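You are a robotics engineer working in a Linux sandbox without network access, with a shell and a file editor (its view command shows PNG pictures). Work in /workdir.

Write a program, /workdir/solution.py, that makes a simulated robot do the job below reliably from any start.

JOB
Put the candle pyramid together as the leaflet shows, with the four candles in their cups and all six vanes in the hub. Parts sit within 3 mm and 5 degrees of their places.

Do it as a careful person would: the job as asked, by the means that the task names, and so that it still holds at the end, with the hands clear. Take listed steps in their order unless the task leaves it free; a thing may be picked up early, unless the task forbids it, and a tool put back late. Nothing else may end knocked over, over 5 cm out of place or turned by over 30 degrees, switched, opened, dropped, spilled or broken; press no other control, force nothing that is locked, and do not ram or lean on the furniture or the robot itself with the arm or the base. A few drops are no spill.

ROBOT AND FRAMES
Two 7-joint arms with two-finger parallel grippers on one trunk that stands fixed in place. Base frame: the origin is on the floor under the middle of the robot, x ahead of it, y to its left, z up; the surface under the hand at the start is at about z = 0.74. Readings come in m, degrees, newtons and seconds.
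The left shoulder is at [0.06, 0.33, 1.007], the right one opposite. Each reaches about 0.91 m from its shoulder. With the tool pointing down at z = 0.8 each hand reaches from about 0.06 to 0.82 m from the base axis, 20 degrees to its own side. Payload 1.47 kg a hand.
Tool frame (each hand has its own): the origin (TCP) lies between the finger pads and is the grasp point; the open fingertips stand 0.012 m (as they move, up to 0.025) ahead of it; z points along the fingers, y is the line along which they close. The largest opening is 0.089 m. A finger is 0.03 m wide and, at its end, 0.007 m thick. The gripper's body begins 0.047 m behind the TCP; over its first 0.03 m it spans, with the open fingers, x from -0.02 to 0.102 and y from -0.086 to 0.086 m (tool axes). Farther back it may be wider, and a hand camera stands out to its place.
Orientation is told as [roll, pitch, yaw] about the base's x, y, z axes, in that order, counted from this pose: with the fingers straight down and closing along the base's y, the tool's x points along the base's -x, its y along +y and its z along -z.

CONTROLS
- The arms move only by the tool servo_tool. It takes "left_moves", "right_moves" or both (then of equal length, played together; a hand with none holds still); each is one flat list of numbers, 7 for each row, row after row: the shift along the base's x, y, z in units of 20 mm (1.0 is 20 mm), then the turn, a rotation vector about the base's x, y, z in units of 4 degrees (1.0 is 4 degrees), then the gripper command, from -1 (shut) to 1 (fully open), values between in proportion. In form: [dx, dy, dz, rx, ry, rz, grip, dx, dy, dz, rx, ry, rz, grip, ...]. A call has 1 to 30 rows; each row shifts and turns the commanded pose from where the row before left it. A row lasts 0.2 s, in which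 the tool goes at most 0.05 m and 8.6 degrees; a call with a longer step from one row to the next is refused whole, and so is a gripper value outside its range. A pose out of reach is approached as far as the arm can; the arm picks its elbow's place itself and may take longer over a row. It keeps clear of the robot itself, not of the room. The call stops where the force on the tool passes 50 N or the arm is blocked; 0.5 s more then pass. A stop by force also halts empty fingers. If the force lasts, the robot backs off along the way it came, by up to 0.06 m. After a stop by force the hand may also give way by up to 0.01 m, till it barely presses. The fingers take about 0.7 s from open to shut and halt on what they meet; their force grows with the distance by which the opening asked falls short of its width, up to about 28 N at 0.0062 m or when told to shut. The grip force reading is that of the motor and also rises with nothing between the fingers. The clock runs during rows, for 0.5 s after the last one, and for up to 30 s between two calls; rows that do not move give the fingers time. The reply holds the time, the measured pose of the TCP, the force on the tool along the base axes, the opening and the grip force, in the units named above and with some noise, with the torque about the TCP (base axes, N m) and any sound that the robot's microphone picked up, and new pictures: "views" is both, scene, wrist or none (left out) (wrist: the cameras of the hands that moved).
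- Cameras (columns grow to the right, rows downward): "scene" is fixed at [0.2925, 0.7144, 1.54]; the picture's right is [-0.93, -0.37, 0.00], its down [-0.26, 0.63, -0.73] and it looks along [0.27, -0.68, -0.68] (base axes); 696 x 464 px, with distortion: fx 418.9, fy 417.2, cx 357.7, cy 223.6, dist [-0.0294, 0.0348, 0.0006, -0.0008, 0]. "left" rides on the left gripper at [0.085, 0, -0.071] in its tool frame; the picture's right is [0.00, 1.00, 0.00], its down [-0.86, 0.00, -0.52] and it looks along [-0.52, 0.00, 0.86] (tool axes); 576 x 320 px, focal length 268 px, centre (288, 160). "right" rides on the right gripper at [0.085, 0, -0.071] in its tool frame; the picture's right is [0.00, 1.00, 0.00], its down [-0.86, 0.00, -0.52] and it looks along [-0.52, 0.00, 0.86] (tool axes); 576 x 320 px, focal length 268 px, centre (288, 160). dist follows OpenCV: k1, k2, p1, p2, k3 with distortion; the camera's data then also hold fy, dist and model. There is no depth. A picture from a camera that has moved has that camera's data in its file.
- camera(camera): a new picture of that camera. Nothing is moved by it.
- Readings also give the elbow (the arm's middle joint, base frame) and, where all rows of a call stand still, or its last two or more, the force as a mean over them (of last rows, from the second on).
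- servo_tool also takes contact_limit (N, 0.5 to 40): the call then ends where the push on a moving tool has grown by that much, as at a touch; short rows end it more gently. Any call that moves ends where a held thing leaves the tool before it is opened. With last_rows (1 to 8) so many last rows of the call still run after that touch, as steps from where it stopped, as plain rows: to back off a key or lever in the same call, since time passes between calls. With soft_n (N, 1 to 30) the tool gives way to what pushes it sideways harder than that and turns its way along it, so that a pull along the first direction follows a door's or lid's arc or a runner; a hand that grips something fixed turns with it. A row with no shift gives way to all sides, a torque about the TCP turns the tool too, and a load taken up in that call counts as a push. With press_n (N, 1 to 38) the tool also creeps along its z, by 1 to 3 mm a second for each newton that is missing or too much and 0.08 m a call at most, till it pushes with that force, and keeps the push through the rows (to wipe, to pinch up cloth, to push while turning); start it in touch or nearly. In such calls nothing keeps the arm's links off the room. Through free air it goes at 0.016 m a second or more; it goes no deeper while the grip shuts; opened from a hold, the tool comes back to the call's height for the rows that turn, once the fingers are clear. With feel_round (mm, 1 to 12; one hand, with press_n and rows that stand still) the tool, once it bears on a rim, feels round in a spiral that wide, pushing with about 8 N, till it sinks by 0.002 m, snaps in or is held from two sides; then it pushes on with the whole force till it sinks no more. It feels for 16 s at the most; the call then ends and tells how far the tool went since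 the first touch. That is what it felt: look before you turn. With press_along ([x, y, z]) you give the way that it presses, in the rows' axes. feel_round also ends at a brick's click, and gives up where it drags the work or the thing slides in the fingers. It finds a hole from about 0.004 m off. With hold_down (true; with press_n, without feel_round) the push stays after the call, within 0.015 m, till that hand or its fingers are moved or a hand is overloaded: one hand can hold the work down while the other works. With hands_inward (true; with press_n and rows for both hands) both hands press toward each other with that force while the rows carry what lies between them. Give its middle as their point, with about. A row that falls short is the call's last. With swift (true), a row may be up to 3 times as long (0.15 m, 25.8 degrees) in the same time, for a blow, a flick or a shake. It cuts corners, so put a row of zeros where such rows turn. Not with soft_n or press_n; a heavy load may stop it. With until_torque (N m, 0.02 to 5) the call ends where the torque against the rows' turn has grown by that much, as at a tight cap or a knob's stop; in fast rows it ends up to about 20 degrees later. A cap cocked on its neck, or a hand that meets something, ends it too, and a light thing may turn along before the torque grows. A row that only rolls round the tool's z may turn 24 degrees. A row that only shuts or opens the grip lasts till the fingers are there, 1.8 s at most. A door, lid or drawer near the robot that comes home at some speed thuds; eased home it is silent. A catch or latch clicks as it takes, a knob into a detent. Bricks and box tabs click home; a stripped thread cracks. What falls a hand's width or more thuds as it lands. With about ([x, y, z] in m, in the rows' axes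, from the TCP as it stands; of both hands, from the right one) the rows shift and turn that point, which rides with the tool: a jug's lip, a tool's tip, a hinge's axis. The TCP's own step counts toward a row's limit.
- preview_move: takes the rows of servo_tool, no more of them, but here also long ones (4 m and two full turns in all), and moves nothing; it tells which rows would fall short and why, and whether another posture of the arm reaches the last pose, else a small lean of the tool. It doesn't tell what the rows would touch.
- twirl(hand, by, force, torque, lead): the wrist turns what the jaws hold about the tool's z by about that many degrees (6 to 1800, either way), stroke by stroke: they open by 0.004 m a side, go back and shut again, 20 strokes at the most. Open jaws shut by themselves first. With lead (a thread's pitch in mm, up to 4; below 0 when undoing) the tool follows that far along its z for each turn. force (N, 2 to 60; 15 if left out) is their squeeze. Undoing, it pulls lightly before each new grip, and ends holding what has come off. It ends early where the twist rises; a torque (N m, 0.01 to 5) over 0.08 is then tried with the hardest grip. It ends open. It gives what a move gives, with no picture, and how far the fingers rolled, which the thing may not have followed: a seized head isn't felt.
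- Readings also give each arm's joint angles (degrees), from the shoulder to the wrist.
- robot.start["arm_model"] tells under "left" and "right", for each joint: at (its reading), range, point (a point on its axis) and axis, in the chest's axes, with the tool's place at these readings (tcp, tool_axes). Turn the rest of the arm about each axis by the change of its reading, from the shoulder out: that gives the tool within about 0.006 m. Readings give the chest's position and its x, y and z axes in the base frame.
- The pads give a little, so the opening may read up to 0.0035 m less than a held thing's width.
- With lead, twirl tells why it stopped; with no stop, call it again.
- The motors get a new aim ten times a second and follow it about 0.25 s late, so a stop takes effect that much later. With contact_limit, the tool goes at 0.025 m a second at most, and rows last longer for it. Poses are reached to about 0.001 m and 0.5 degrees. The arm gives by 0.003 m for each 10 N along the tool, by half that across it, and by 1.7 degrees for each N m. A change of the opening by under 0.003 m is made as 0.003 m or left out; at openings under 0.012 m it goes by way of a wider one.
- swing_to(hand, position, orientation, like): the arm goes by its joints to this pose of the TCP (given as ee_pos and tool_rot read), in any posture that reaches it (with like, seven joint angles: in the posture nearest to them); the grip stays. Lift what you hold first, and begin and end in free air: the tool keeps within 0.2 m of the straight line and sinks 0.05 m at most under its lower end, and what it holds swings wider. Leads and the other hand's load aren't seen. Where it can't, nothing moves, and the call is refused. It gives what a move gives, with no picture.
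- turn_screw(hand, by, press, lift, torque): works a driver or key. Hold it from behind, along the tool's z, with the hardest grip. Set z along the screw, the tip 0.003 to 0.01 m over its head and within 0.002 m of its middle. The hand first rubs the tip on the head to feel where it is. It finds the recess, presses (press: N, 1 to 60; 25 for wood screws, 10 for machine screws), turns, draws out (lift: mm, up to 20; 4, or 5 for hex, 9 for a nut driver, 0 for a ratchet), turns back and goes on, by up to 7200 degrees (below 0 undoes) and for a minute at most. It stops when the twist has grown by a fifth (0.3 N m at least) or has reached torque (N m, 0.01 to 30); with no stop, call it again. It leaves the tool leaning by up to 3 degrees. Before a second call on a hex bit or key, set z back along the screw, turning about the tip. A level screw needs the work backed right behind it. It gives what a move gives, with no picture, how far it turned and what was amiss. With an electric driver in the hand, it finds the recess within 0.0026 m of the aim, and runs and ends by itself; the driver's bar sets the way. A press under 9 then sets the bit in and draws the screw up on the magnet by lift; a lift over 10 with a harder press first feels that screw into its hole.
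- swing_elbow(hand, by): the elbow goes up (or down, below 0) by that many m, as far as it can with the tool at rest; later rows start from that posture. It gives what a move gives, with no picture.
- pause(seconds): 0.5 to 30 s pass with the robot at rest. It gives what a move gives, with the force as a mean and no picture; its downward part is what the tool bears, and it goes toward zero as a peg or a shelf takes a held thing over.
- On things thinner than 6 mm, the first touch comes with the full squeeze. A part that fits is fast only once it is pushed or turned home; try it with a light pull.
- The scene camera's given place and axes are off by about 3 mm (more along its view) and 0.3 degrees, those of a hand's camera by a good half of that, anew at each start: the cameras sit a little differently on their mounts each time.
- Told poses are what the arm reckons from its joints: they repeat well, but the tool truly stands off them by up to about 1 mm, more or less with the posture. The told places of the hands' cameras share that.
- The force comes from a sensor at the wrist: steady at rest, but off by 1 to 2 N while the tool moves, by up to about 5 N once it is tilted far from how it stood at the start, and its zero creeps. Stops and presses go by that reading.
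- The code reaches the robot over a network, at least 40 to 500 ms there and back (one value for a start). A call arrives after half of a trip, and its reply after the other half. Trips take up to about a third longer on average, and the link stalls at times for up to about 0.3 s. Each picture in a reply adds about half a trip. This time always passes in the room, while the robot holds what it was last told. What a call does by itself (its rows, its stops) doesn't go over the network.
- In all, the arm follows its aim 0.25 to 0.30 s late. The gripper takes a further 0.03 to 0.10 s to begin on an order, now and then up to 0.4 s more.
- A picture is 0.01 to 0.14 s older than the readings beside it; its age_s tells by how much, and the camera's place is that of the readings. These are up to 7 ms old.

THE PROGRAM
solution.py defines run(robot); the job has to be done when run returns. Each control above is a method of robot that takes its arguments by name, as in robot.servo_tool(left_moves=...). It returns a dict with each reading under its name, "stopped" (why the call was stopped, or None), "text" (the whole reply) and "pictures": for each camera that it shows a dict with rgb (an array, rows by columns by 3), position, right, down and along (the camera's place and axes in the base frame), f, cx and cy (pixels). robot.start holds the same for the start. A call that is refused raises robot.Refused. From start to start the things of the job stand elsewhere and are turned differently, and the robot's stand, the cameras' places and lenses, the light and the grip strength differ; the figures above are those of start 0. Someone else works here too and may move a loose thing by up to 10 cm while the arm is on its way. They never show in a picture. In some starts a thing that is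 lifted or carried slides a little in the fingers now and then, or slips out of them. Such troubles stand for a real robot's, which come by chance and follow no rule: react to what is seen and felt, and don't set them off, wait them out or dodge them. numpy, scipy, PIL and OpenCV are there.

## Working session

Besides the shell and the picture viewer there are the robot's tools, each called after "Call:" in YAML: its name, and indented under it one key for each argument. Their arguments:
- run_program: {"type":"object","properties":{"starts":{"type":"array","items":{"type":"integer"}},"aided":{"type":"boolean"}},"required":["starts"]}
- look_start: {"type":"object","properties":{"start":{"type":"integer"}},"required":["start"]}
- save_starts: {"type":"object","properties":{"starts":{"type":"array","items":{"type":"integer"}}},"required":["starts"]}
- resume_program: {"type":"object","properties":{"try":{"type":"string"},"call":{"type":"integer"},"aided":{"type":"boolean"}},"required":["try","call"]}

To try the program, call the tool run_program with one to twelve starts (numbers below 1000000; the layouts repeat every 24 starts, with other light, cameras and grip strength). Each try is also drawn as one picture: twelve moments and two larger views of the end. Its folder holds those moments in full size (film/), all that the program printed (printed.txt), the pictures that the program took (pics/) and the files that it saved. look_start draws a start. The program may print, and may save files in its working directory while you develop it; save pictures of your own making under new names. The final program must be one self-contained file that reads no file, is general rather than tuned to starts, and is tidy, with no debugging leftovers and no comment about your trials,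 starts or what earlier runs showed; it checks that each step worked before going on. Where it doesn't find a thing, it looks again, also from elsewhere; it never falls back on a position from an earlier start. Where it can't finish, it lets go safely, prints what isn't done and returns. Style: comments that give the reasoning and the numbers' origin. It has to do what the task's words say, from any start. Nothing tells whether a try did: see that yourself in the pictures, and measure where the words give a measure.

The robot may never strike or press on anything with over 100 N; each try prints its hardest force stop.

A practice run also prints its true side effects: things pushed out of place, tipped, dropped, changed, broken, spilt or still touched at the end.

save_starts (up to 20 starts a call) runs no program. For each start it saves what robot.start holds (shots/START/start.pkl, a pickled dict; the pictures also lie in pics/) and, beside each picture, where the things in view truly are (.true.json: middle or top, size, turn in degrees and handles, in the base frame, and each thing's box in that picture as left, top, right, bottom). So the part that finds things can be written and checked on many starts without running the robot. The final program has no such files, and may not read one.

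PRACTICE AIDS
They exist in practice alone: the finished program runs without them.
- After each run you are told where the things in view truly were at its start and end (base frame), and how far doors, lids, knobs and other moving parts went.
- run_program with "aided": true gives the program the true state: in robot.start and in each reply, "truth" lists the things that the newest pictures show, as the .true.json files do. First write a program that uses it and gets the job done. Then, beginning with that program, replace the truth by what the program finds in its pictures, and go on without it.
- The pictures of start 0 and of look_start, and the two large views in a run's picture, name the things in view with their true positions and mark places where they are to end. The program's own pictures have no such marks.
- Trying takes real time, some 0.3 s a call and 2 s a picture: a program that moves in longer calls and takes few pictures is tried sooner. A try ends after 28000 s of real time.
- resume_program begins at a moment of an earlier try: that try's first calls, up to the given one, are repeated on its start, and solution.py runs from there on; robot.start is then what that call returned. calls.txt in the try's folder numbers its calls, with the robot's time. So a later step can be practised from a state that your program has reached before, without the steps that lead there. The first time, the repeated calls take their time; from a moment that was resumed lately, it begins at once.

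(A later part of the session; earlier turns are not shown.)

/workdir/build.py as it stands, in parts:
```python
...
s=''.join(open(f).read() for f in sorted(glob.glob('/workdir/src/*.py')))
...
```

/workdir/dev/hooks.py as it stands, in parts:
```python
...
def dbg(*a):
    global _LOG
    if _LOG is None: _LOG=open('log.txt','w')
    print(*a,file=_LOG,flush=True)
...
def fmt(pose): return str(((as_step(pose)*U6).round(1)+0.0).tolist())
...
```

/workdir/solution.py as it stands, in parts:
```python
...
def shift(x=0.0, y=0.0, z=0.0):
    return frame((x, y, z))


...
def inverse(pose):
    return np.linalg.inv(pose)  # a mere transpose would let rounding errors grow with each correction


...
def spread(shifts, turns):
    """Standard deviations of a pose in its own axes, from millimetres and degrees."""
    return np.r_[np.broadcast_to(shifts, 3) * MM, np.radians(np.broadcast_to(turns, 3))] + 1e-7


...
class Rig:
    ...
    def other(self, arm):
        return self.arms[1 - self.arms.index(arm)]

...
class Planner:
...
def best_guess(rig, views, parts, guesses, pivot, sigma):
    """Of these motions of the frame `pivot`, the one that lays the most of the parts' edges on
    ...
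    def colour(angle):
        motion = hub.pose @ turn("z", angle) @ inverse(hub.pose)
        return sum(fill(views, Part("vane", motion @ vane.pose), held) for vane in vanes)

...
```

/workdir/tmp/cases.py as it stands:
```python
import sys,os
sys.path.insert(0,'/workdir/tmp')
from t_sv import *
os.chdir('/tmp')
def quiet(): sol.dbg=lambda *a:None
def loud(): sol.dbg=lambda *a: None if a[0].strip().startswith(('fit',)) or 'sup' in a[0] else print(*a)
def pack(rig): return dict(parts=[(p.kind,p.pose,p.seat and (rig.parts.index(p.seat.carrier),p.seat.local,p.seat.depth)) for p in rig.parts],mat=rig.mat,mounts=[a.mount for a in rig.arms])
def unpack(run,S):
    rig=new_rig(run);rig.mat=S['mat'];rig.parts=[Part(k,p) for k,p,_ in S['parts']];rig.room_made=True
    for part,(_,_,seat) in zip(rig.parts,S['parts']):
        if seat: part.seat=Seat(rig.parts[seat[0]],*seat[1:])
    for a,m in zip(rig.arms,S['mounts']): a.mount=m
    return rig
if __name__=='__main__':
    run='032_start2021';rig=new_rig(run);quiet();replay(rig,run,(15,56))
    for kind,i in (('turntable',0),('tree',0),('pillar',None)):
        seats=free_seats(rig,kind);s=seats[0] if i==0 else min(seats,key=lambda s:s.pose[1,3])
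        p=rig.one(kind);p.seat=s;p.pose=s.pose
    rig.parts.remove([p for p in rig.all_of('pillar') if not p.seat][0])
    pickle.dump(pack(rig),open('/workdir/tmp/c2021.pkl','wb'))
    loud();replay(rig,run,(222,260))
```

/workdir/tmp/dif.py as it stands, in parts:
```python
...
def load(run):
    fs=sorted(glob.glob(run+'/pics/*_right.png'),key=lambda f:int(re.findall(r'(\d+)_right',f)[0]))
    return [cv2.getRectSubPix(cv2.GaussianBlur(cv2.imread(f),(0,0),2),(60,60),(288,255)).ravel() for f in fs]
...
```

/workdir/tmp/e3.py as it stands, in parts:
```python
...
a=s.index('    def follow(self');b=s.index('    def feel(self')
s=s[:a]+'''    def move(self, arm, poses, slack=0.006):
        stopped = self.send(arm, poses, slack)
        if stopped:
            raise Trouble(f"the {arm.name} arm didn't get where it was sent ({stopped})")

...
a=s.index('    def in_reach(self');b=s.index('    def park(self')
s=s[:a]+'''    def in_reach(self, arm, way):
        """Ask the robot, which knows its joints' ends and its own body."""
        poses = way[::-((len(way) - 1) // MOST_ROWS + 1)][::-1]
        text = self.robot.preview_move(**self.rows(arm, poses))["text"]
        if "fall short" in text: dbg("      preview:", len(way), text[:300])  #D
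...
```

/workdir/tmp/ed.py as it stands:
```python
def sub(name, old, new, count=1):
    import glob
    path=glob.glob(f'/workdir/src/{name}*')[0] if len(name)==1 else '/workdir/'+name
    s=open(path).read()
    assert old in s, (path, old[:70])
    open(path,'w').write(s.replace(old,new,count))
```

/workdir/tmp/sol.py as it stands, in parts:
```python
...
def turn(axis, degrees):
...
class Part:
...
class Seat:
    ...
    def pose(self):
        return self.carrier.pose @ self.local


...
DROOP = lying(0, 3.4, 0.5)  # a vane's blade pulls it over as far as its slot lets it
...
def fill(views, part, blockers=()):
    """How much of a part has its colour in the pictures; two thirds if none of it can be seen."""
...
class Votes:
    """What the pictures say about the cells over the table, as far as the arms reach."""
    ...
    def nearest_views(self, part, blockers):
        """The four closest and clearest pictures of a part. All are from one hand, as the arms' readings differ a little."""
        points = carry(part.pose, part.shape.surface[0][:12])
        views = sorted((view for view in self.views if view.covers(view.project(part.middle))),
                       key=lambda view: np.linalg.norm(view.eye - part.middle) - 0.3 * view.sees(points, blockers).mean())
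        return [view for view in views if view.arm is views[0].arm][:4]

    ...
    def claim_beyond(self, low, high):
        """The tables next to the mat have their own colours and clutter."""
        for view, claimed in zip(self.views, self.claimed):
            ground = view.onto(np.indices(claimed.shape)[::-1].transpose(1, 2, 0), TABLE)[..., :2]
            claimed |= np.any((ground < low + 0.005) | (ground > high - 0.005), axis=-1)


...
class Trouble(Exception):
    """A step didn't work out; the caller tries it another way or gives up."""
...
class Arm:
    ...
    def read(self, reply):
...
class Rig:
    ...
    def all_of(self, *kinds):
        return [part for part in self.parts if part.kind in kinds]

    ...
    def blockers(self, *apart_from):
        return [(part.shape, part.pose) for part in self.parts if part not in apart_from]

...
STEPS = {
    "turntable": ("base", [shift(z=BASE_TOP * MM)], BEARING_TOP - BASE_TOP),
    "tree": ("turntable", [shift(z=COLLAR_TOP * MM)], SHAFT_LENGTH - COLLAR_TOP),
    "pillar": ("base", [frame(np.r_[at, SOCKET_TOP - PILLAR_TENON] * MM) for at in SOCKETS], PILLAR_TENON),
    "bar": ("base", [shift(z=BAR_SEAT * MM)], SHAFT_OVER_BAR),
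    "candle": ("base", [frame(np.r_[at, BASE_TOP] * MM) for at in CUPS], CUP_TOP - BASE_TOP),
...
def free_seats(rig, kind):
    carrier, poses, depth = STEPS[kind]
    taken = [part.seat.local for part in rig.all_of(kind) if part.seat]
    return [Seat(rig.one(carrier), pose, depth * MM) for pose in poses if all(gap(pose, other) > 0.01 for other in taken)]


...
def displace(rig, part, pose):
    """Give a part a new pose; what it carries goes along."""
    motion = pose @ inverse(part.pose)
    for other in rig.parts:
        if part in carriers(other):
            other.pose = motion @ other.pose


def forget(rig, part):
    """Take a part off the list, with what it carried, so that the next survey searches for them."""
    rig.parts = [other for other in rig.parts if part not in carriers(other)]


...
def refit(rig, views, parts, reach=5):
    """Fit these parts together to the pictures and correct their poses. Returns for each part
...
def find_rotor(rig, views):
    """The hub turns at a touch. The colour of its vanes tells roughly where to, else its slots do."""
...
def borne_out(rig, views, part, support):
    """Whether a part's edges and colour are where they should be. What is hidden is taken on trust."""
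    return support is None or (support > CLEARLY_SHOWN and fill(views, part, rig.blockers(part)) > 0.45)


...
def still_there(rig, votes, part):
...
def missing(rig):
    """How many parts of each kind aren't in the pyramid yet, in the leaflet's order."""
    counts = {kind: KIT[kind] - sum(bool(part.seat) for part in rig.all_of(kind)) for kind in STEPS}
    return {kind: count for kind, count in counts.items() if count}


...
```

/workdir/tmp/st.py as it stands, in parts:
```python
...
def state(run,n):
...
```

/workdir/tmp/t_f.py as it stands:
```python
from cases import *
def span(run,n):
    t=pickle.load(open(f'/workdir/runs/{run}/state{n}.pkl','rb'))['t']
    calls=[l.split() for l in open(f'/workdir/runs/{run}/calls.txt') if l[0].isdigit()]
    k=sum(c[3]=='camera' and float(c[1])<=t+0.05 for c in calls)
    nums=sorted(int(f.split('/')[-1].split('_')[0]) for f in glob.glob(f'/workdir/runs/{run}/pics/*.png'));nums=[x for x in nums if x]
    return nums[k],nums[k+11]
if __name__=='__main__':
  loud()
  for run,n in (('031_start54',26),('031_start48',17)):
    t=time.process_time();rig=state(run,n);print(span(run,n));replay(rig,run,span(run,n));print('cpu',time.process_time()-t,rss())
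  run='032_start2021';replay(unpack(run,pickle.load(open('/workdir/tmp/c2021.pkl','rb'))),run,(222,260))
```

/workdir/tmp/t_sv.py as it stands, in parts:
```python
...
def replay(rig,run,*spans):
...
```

View /workdir/tmp/v.png

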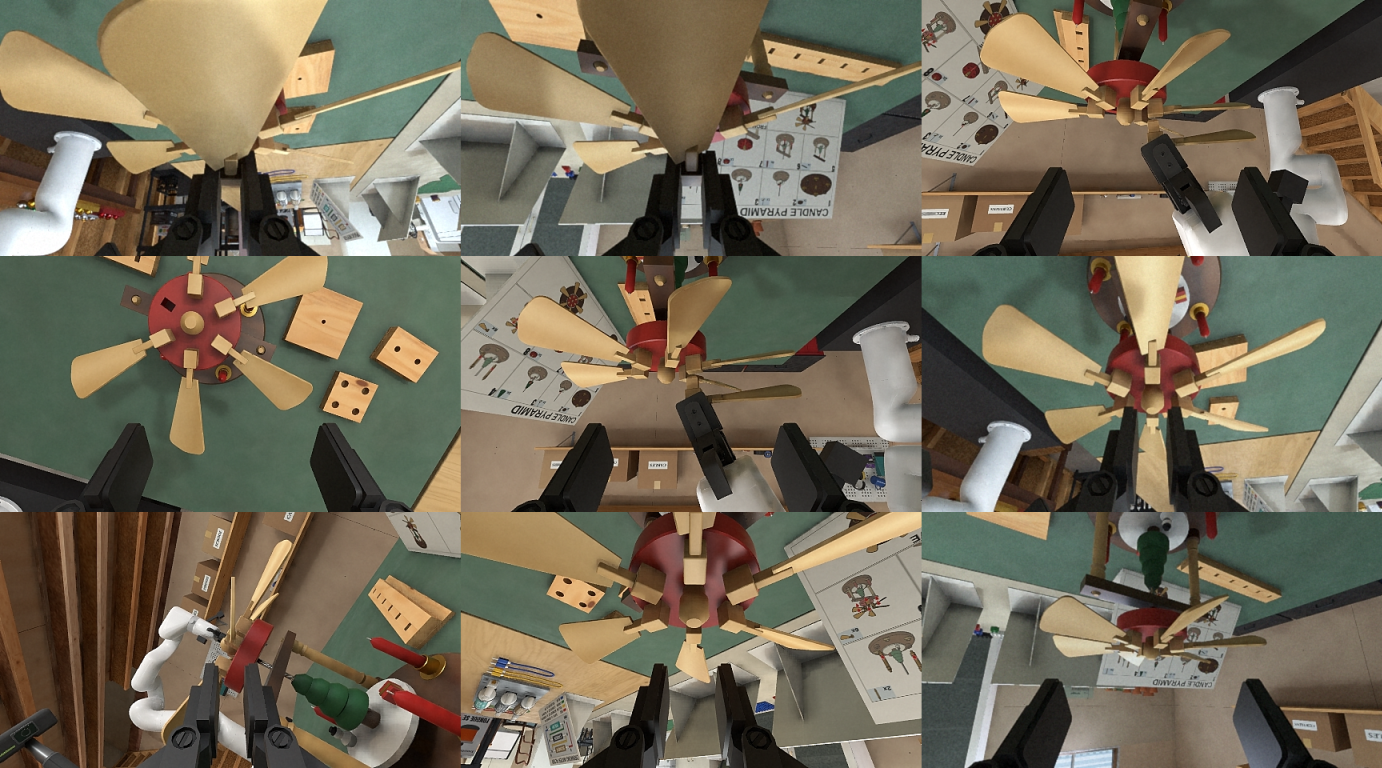

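```bash
cd /workdir && cat dev/alarm.py dev/r4.py | head -40; python3 - <<'E'
import sys; sys.path.insert(0,'tmp')
from ed import sub
sub('e','''        self.failures = []  #''','''        self.doubted = None  # a seated part that close pictures have failed to show
        self.failures = []  #''')
sub('h','''                forget(self.rig, mark)
                raise Trouble(f"a {mark.kind} has left its seat")''','''                self.rig.doubted = mark
                raise Trouble(f"a {mark.kind} seems to have left its seat")''')
sub('h','''            if part.seat:
                forget(rig, part)
            raise Trouble(f"the {part.kind} isn't in its place")''','''            rig.doubted = part if part.seat else None
            raise Trouble(f"the {part.kind} doesn't seem to be in its place")''')
sub('g','''def find_base(rig, votes):''','''def settle_doubt(rig, votes):
    """From the side, a hub that has turned on by one slot looks like one that has lost a vane.
    So a seated part is taken off the list only if the pictures from above don't show it either."""
    part, rig.doubted = rig.doubted, None
    if part.kind == "vane":
        find_rotor(rig, votes.nearest_views(rig.one("hub"), []))
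    views = votes.nearest_views(part, rig.blockers(part))
    support = refit(rig, views, [part], reach=4)[part] or 0
    dbg("   DOUBT", part.kind, "%.2f %.2f" % (support, fill(views, part, rig.blockers(part))))  #D
    if not borne_out(rig, views, part, support):
        forget(rig, part)


def find_base(rig, votes):''')
sub('g','''            find_base(rig, votes)
        known =''','''            find_base(rig, votes)
        if rig.doubted:
            settle_doubt(rig, votes)
        known =''')
E
python3 build.py && cat > tmp/t_doubt.py <<'E'
from t_f import *
import re
sol.fitted=lambda *a:None
last=[None]
sol.dbg=lambda *a: last.__setitem__(0,a[2]) if 'DOUBT' in a[0] else None
rnd=np.random.default_rng(1)
for spec in sys.argv[1:]:
    run,n=spec.split(':'); n=int(n)
    for one in (0,1):
        rig=state(run,n); by=load(rig,run,*span(run,n))
        views=by[rig.arms[rnd.integers(2)]] if one else sum(by.values(),[])
        votes=Votes(views); votes.claim_beyond(*rig.mat); out=[]
        def fresh():
            r=state(run,n); still_there(r,votes,r.one('base')); return r
        for i,p in enumerate(rig.parts):
            if p.seat and (p.kind not in('vane','candle') or rnd.random()<0.5):
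                r=fresh(); q=r.parts[i]; r.doubted=q
                if q.kind=='vane': displace(r,r.one('hub'),r.one('hub').pose@turn('z',rnd.choice((60,-60,120,37))))
                settle_doubt(r,votes); out.append('%s%s %s'%('' if q in r.parts else 'LOST!',q.kind[:4],last[0]))
        neg=[]
        kind=next(iter(missing(rig)),None)
        for k in range(len(free_seats(rig,kind))) if kind else []:
            r=fresh(); s=free_seats(r,kind)[k]
            if kind=='vane': s.local=s.local@DROOP
            q=Part(kind,s.pose); q.seat=s; r.parts.append(q); r.doubted=q
            settle_doubt(r,votes); neg.append('%s%s %s'%('KEPT!' if q in r.parts else '',kind[:4],last[0]))
        print(spec,len(views),'there:',', '.join(out),'| absent:',', '.join(neg),flush=True)
E
cd tmp; (python3 t_doubt.py 046_start5036:20 031_start53:5 031_start53:7 059_start8041:12 031_start55:7 046_start5036:5 > /tmp/td1.txt 2>&1 &); timeout 560 python3 t_doubt.py 059_start8041:19 031_start53:12 031_start55:13 041_start3029:19 > /tmp/td2.txt 2>&1; sleep 15; cat /tmp/td1.txt /tmp/td2.txt
```

```text
_lower=Seating.lower;_done=set()
def _lower2(self,limit):
    _lower(self,limit)
    if self.part.kind not in _done:
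        _done.add(self.part.kind)
        raise Trouble(f"FALSE ALARM {self.part.kind}")
Seating.lower=_lower2
import numpy as np
def tr(r):
    t=r.get('truth'); t=(t['things'] if isinstance(t,dict) else t) or []
    return [(x['name'][:7],x['centre'],x['tilt'],x['yaw']) for x in t if x['name'] in ('pyramid base','pillar')]
def run(robot):
    last=tr(robot.start); print(last)
    for _ in range(6):
        r=robot.pause(seconds=0.5); now=tr(r)
        if now!=last: print(r['time'],now)
        last=now
046_start5036:20 12 there: hub 0.80 0.89, turn 0.94 0.53, bar 0.65 0.86, cand 0.89 0.93, vane 0.93 0.99, pill 0.79 0.93, pill 0.67 0.89, vane 0.90 0.99, vane 0.73 0.99, LOST!tree 0.00 0.67 | absent: vane 0.15 0.02
046_start5036:20 6 there: hub 0.80 0.89, turn 0.94 0.53, bar 0.65 0.86, cand 0.61 0.79, cand 0.87 0.88, vane 0.80 1.00, vane 0.74 0.95, pill 0.76 0.88, pill 0.67 0.89, vane 0.89 0.99, vane 0.88 0.97, LOST!tree 0.00 0.67 | absent: vane 0.15 0.02
031_start53:5 12 there: turn 0.81 0.95, LOST!tree 0.36 0.76 | absent: pill 0.26 0.01, pill 0.24 0.01
031_start53:5 6 there: turn 0.81 0.95, tree 0.52 0.95 | absent: pill 0.18 0.06, pill 0.24 0.01
031_start53:7 12 there: turn 0.81 0.95, LOST!tree 0.34 0.76, pill 0.80 0.99 | absent: pill 0.24 0.02
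031_start53:7 6 there: turn 0.80 0.94, tree 0.52 0.94, pill 0.82 0.99 | absent: pill 0.19 0.06
059_start8041:12 12 there: turn 0.89 0.93, bar 0.83 0.99, tree 0.59 0.89, pill 0.82 0.98, pill 0.75 0.98 | absent: hub 0.23 0.04
059_start8041:12 6 there: turn 0.83 0.98, bar 0.89 0.98, cand 0.90 0.86, cand 0.97 0.97, tree 0.73 0.90, pill 0.79 0.99, pill 0.75 0.99 | absent: hub 0.17 0.07
031_start55:7 12 there: turn 0.88 0.93, tree 0.53 0.86, pill 0.80 0.99, pill 0.72 1.00 | absent: bar 0.22 0.19
031_start55:7 6 there: turn 0.88 0.93, tree 0.53 0.86, pill 0.80 0.99, pill 0.72 1.00 | absent: bar 0.22 0.19
046_start5036:5 12 there: turn 0.89 0.94 | absent: tree 0.31 0.01
046_start5036:5 6 there: turn 0.89 0.94 | absent: tree 0.28 0.02
059_start8041:19 12 there: turn 0.92 0.89, bar 0.81 0.97, cand 0.94 0.93, tree 0.72 0.89, vane 0.87 0.99, vane 0.89 0.97, pill 0.85 0.98, pill 0.73 0.99, vane 0.88 0.98, hub 0.73 0.84 | absent: KEPT!vane 0.73 0.97
059_start8041:19 6 there: turn 0.84 0.97, bar 0.81 0.93, LOST!cand 0.00 0.67, cand 0.95 0.96, tree 0.72 0.89, vane 0.87 0.99, LOST!vane 0.00 0.67, LOST!vane 0.00 0.67, pill 0.67 0.83, pill 0.74 0.99, vane 0.93 0.99, hub 0.69 0.86 | absent: vane 0.24 0.04
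031_start53:12 12 there: turn 0.88 0.96, bar 0.71 0.98, cand 0.81 0.94, tree 0.42 0.64, pill 0.80 0.94, pill 0.65 0.95 | absent: cand 0.00 0.01, cand 0.02 0.03, cand 0.04 0.01
031_start53:12 6 there: turn 0.87 0.93, bar 0.70 0.96, tree 0.57 0.76, pill 0.81 0.94, pill 0.82 0.83 | absent: cand 0.00 0.04, cand 0.03 0.03, cand 0.04 0.01
031_start55:13 12 there: turn 0.91 0.94, cand 0.89 0.94, tree 0.50 0.85, pill 0.79 0.98, pill 0.67 0.97, bar 0.79 0.98 | absent: cand 0.00 0.01
031_start55:13 6 there: turn 0.85 0.88, cand 0.93 0.97, tree 0.73 0.90, pill 0.83 0.99, pill 0.72 0.99, bar 0.85 0.94 | absent: cand 0.03 0.03
Traceback (most recent call last):
  File "/workdir/tmp/t_doubt.py", line 10, in <module>
    rig=state(run,n); by=load(rig,run,*span(run,n))
                                       ~~~~^^^^^^^
  File "/workdir/tmp/t_f.py", line 7, in span
    return nums[k],nums[k+11]
                   ~~~~^^^^^^
IndexError: list index out of range
```

```bash
cd /workdir && python3 - <<'E'
import sys,re; sys.path.insert(0,'tmp')
from ed import sub
s=open('src/g_look.py').read()
old=s[s.index('def settle_doubt'):s.index('def find_base')]
sub('g',old,'''def settle_doubt(rig, votes):
    """From the side, a hub that has turned on by one slot looks like one that has lost a vane. So
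    a seated part is taken off the list only if the pictures from above don't show its colour either."""
    kind, rig.doubted = rig.doubted, None
    if kind == "vane":
        find_rotor(rig, votes.nearest_views(rig.one("hub"), []))
    for part in rig.all_of(kind):
        if part.seat: dbg("   DOUBT", kind, "%.2f" % fill(votes.views, part, rig.blockers(part)))  #D
        if part.seat and fill(votes.views, part, rig.blockers(part)) < 0.4:
            forget(rig, part)


''')
sub('e','# a seated part that close pictures have failed to show','# the kind of a seated part that close pictures have failed to show')
sub('h','self.rig.doubted = mark\n','self.rig.doubted = mark.kind\n')
sub('h','rig.doubted = part if part.seat else None','rig.doubted = part.kind')
E
python3 build.py && cat > tmp/t_doubt.py <<'E'
from t_f import *
import re
sol.fitted=lambda *a:None
last=[]
sol.dbg=lambda *a: last.append(a[2]) if 'DOUBT' in a[0] else None
rnd=np.random.default_rng(1)
for spec in sys.argv[1:]:
    run,n=spec.split(':'); n=int(n)
    for one in (None,0,1):
        rig=state(run,n); by=load(rig,run,*span(run,n))
        views=by[rig.arms[one]] if one is not None else sum(by.values(),[])
        votes=Votes(views); votes.claim_beyond(*rig.mat); out=[]
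        def fresh():
            last.clear(); r=state(run,n); still_there(r,votes,r.one('base')); return r
        kinds=[k for k in STEPS if any(p.seat for p in rig.all_of(k))]
        for kind in kinds+['vane']*2*('vane' in kinds):
            r=fresh(); r.doubted=kind; c=len(r.parts)
            if kind=='vane': displace(r,r.one('hub'),r.one('hub').pose@turn('z',rnd.choice((60,-60,120,37))))
            settle_doubt(r,votes); out.append('%s%s %s'%('' if len(r.parts)==c else 'LOST!',kind[:4],min(last)))
        neg=[]
        kind=next(iter(missing(rig)),None)
        for k in range(len(free_seats(rig,kind))) if kind else []:
            r=fresh(); s=free_seats(r,kind)[k]; c=len(r.parts)
            if kind=='vane': s.local=s.local@DROOP
            q=Part(kind,s.pose); q.seat=s; r.parts.append(q); r.doubted=kind
            settle_doubt(r,votes); neg.append('%s%s %s'%('WRONG!' if len(r.parts)!=c else '',kind[:4],min(last)))
        print(spec,len(views),'there:',', '.join(out),'| absent:',', '.join(neg),flush=True)
E
cd tmp; (python3 t_doubt.py 046_start5036:20 031_start53:5 031_start53:7 059_start8041:12 031_start55:7 046_start5036:5 046_start5036:21 > /tmp/td1.txt 2>&1 &); timeout 560 python3 t_doubt.py 059_start8041:19 031_start53:12 031_start55:13 059_start8041:20 031_start54:26 031_start48:17 > /tmp/td2.txt 2>&1; sleep 5; cat /tmp/td1.txt /tmp/td2.txt
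```

```text
046_start5036:20 12 there: turn 0.87, tree 0.67, pill 0.93, bar 0.90, cand 0.90, hub 0.87, vane 0.97, vane 0.97, vane 0.97 | absent: vane 0.01
046_start5036:20 6 there: turn 0.90, tree 0.67, pill 0.95, bar 0.92, cand 0.78, hub 0.86, vane 0.98, vane 0.98, vane 0.98 | absent: vane 0.02
046_start5036:20 6 there: turn 0.84, tree 0.67, pill 0.88, bar 0.86, cand 0.72, hub 0.89, vane 0.96, vane 0.96, vane 0.96 | absent: vane 0.01
031_start53:5 12 there: turn 0.96, tree 0.85 | absent: pill 0.02, pill 0.01
031_start53:5 6 there: turn 0.96, tree 0.95 | absent: pill 0.05, pill 0.00
031_start53:5 6 there: turn 0.95, tree 0.76 | absent: pill 0.02, pill 0.02
031_start53:7 12 there: turn 0.96, tree 0.85, pill 0.99 | absent: pill 0.02
031_start53:7 6 there: turn 0.95, tree 0.93, pill 0.99 | absent: pill 0.04
031_start53:7 6 there: turn 0.95, tree 0.78, pill 0.98 | absent: pill 0.01
059_start8041:12 12 there: turn 0.94, tree 0.90, pill 0.98, bar 0.99, cand 0.92 | absent: hub 0.03
059_start8041:12 6 there: turn 0.92, tree 0.90, pill 0.97, bar 0.98, cand 0.92 | absent: hub 0.03
059_start8041:12 6 there: turn 0.95, tree 0.89, pill 0.98, bar 0.98, cand 0.87 | absent: hub 0.06
031_start55:7 12 there: turn 0.94, tree 0.90, pill 0.99 | absent: bar 0.18
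031_start55:7 6 there: turn 0.94, tree 0.87, pill 0.99 | absent: bar 0.22
031_start55:7 6 there: turn 0.92, tree 0.94, pill 0.98 | absent: bar 0.16
046_start5036:5 12 there: turn 0.96 | absent: tree 0.01
046_start5036:5 6 there: turn 0.96 | absent: tree 0.02
046_start5036:5 6 there: turn 0.96 | absent: tree 0.01
046_start5036:21 12 there: turn 0.88, tree 0.67, pill 0.92, bar 0.89, cand 0.91, hub 0.88, vane 0.97, vane 0.96, vane 0.97 | absent: vane 0.01
046_start5036:21 6 there: turn 0.91, tree 0.67, pill 0.93, bar 0.90, cand 0.89, hub 0.87, vane 0.97, vane 0.97, vane 0.97 | absent: vane 0.02
046_start5036:21 6 there: turn 0.84, tree 0.67, pill 0.82, bar 0.89, cand 0.70, hub 0.89, vane 0.95, vane 0.95, vane 0.95 | absent: vane 0.01
059_start8041:19 12 there: turn 0.92, tree 0.84, pill 0.98, bar 0.95, cand 0.94, hub 0.86, LOST!vane 0.05, vane 0.96, vane 0.96 | absent: vane 0.05
059_start8041:19 6 there: turn 0.89, tree 0.80, pill 0.97, bar 0.94, cand 0.92, hub 0.85, vane 0.96, vane 0.96, vane 0.96 | absent: vane 0.07
059_start8041:19 6 there: turn 0.95, tree 0.87, pill 0.98, bar 0.88, cand 0.67, hub 0.86, vane 0.81, vane 0.81, vane 0.81 | absent: vane 0.05
031_start53:12 12 there: turn 0.95, tree 0.70, pill 0.93, bar 0.96, cand 0.95 | absent: cand 0.01, cand 0.02, cand 0.01
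031_start53:12 6 there: turn 0.93, tree 0.74, pill 0.83, bar 0.96, cand 0.95 | absent: cand 0.04, cand 0.04, cand 0.01
031_start53:12 6 there: turn 0.95, tree 0.67, pill 0.90, bar 0.96, cand 0.96 | absent: cand 0.01, cand 0.03, cand 0.02
031_start55:13 12 there: turn 0.92, tree 0.88, pill 0.96, bar 0.98, cand 0.93 | absent: cand 0.01
031_start55:13 6 there: turn 0.92, tree 0.86, pill 0.96, bar 0.98, cand 0.94 | absent: cand 0.01
031_start55:13 6 there: turn 0.91, tree 0.91, pill 0.99, bar 0.94, cand 0.95 | absent: cand 0.03
059_start8041:20 12 there: turn 0.92, tree 0.86, pill 0.98, bar 0.96, cand 0.90, hub 0.87, vane 0.95, vane 0.95, vane 0.95 | absent: vane 0.05
059_start8041:20 6 there: turn 0.86, tree 0.83, pill 0.97, bar 0.94, cand 0.88, hub 0.88, vane 0.96, vane 0.96, vane 0.96 | absent: vane 0.07
059_start8041:20 6 there: turn 0.95, tree 0.89, pill 0.96, bar 0.91, cand 0.67, hub 0.86, vane 0.84, vane 0.84, vane 0.84 | absent: vane 0.05
031_start54:26 12 there: turn 0.92, tree 0.83, pill 0.98, bar 0.91, cand 0.81, hub 0.82, LOST!vane 0.13, LOST!vane 0.13, vane 0.78 | absent: vane 0.12
031_start54:26 7 there: turn 0.90, tree 0.85, pill 0.96, bar 0.91, cand 0.95, hub 0.83, vane 0.64, vane 0.64, vane 0.64 | absent: vane 0.16
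031_start54:26 5 there: turn 0.96, tree 0.75, pill 0.67, bar 0.94, cand 0.80, hub 0.82, vane 0.86, vane 0.86, vane 0.86 | absent: vane 0.08
031_start48:17 12 there: turn 0.81, tree 0.81, pill 0.90, bar 0.94, cand 0.90, hub 0.93 | absent: vane 0.02, vane 0.01, vane 0.12, vane 0.06, vane 0.06, vane 0.08
031_start48:17 6 there: turn 0.86, tree 0.90, pill 0.98, bar 0.92, cand 0.95, hub 0.91 | absent: vane 0.04, vane 0.01, vane 0.14, vane 0.07, vane 0.04, vane 0.14
031_start48:17 6 there: turn 0.85, tree 0.79, pill 0.97, bar 0.88, cand 0.89, hub 0.94 | absent: vane 0.14, vane 0.14, vane 0.14, vane 0.14, vane 0.14, vane 0.14
```

```bash
cd /workdir && python3 - <<'E'
import sys,re; sys.path.insert(0,'tmp')
from ed import sub
sub('g','''    angles = sorted(range(4, 360, 4), key=colour)[-4:] if vanes else range(6, 60, 6)
    motion = best_guess(rig, views, [hub] + vanes, [turn("z", angle) for angle in (0, *angles)], hub.pose,
                        spread(1.5, (0.5, 0.5, 4)))
''','''    angles = sorted(range(4, 360, 4), key=colour)[-4:] if vanes else range(6, 60, 6)
    # The edges fit nearly as well one slot on, but there the colour of a whole vane is missing.
    guesses = [turn("z", angle) for angle in (0, *angles) if colour(angle) > colour(angles[-1]) - 0.6]
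    motion = best_guess(rig, views, [hub] + vanes, guesses, hub.pose, spread(1.5, (0.5, 0.5, 4)))
''')
sub('g','''    """From the side, a hub that has turned on by one slot looks like one that has lost a vane. So
    a seated part is taken off the list only if the pictures from above don't show its colour either."""''',
'''    """From close by, hands and parts hide much of each other. So a seated part is
    taken off the list only if the pictures from above don't show its colour either."""''')
E
python3 build.py; cd tmp; (python3 t_doubt.py 031_start54:26 046_start5036:20 > /tmp/td1.txt 2>&1 &); timeout 560 python3 t_doubt.py 059_start8041:19 059_start8041:20 031_start48:17 > /tmp/td2.txt 2>&1; sleep 5; cat /tmp/td1.txt /tmp/td2.txt | sed 's/there:.*hub/hub/'; cd ..; python3 build.py --final && grep -n "dbg\|#D\|checkpoint\|truth\| open(\|imwrite\|pickle\|_left\b" solution.py; python3 -c "import solution"; awk 'length>130' solution.py | wc -l; cp solution.py tmp/final_069.py; rm -rf tmp/src_069; cp -r src tmp/src_069; diff tmp/final_067.py tmp/final_069.py
```

```text
031_start54:26 12 hub 0.82, vane 0.78, vane 0.78, vane 0.78 | absent: vane 0.12
031_start54:26 7 hub 0.83, vane 0.64, vane 0.64, vane 0.64 | absent: vane 0.16
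031_start54:26 5 hub 0.82, vane 0.86, vane 0.86, vane 0.86 | absent: vane 0.08
046_start5036:20 12 hub 0.87, vane 0.97, vane 0.97, vane 0.97 | absent: vane 0.01
046_start5036:20 6 hub 0.86, vane 0.98, vane 0.98, vane 0.98 | absent: vane 0.02
046_start5036:20 6 hub 0.89, vane 0.96, vane 0.96, vane 0.96 | absent: vane 0.01
059_start8041:19 12 hub 0.86, vane 0.96, vane 0.96, vane 0.96 | absent: vane 0.05
059_start8041:19 6 hub 0.85, vane 0.96, vane 0.96, vane 0.96 | absent: vane 0.07
059_start8041:19 6 hub 0.86, vane 0.81, vane 0.81, vane 0.81 | absent: vane 0.05
059_start8041:20 12 hub 0.87, vane 0.95, vane 0.95, vane 0.95 | absent: vane 0.05
059_start8041:20 6 hub 0.88, vane 0.96, vane 0.96, vane 0.96 | absent: vane 0.07
059_start8041:20 6 hub 0.86, vane 0.84, vane 0.84, vane 0.84 | absent: vane 0.05
031_start48:17 12 hub 0.93 | absent: vane 0.02, vane 0.01, vane 0.12, vane 0.06, vane 0.06, vane 0.08
031_start48:17 6 hub 0.91 | absent: vane 0.04, vane 0.01, vane 0.14, vane 0.07, vane 0.04, vane 0.14
031_start48:17 6 hub 0.94 | absent: vane 0.14, vane 0.14, vane 0.14, vane 0.14, vane 0.14, vane 0.14
0
1284a1285
>         self.doubted = None  # the kind of a seated part that close pictures have failed to show
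1940,1941c1941,1943
<     motion = best_guess(rig, views, [hub] + vanes, [turn("z", angle) for angle in (0, *angles)], hub.pose,
<                         spread(1.5, (0.5, 0.5, 4)))
---
>     # The edges fit nearly as well one slot on, but there the colour of a whole vane is missing.
>     guesses = [turn("z", angle) for angle in (0, *angles) if colour(angle) > colour(angles[-1]) - 0.6]
>     motion = best_guess(rig, views, [hub] + vanes, guesses, hub.pose, spread(1.5, (0.5, 0.5, 4)))
2048a2051,2061
> def settle_doubt(rig, votes):
>     """From close by, hands and parts hide much of each other. So a seated part is
>     taken off the list only if the pictures from above don't show its colour either."""
>     kind, rig.doubted = rig.doubted, None
>     if kind == "vane":
>         find_rotor(rig, votes.nearest_views(rig.one("hub"), []))
>     for part in rig.all_of(kind):
>         if part.seat and fill(votes.views, part, rig.blockers(part)) < 0.4:
>             forget(rig, part)
> 
> 
2078a2092,2093
>         if rig.doubted:
>             settle_doubt(rig, votes)
2298,2299c2313,2314
<                 forget(self.rig, mark)
<                 raise Trouble(f"a {mark.kind} has left its seat")
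---
>                 self.rig.doubted = mark.kind
>                 raise Trouble(f"a {mark.kind} seems to have left its seat")
2511,2513c2526,2527
<             if part.seat:
<                 forget(rig, part)
<             raise Trouble(f"the {part.kind} isn't in its place")
---
>             rig.doubted = part.kind
>             raise Trouble(f"the {part.kind} doesn't seem to be in its place")
```

```bash
cd /workdir && python3 - <<'E'
import sys,re; sys.path.insert(0,'tmp')
from ed import sub
sub('h','''            rig.doubted = part.kind
            raise Trouble(f"the {part.kind} doesn't seem to be in its place")''','''            if part.seat:
                forget(rig, part)
            raise Trouble(f"the {part.kind} isn't in its place")''')
E
python3 build.py; cd tmp; python3 - <<'E'
from t_f import *
sol.fitted=lambda *a:None
sol.dbg=lambda *a: print(*a) if 'DOUBT' in a[0] or 'GONE' in a[0] or 'found' in a[0] else None
run,n='059_start8041',19
rig=state(run,n); rig.doubted='vane'; displace(rig,rig.one('hub'),rig.one('hub').pose@turn('z',60)); displace(rig,rig.one('base'),shift(0.03,0.02)@rig.one('base').pose)
replay(rig,run,span(run,n)); print(missing(rig),rig.doubted,len(rig.all_of('vane')),fmt(inverse(state(run,n).one('base').pose)@rig.one('base').pose))
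E
cd ..; python3 build.py --final && grep -n "dbg\|#D\|checkpoint\|truth\| open(\|imwrite\|pickle\|_left\b" solution.py; python3 -c "import solution"; cp solution.py tmp/final_069.py; rm -rf tmp/src_069; cp -r src tmp/src_069; grep -n -i "trial\|earlier run\|start [0-9]\|practice" solution.py
```

```text
   DOUBT vane 0.98
   DOUBT vane 0.95
   DOUBT vane 0.95
   DOUBT vane 0.96
   DOUBT vane 0.98
   found vane 1.72 edges 0.81 [0.492 0.256 0.753]
{'vane': 1} None 6 [-0.9, -2.1, 0.9, 0.0, 0.0, 0.3]
```

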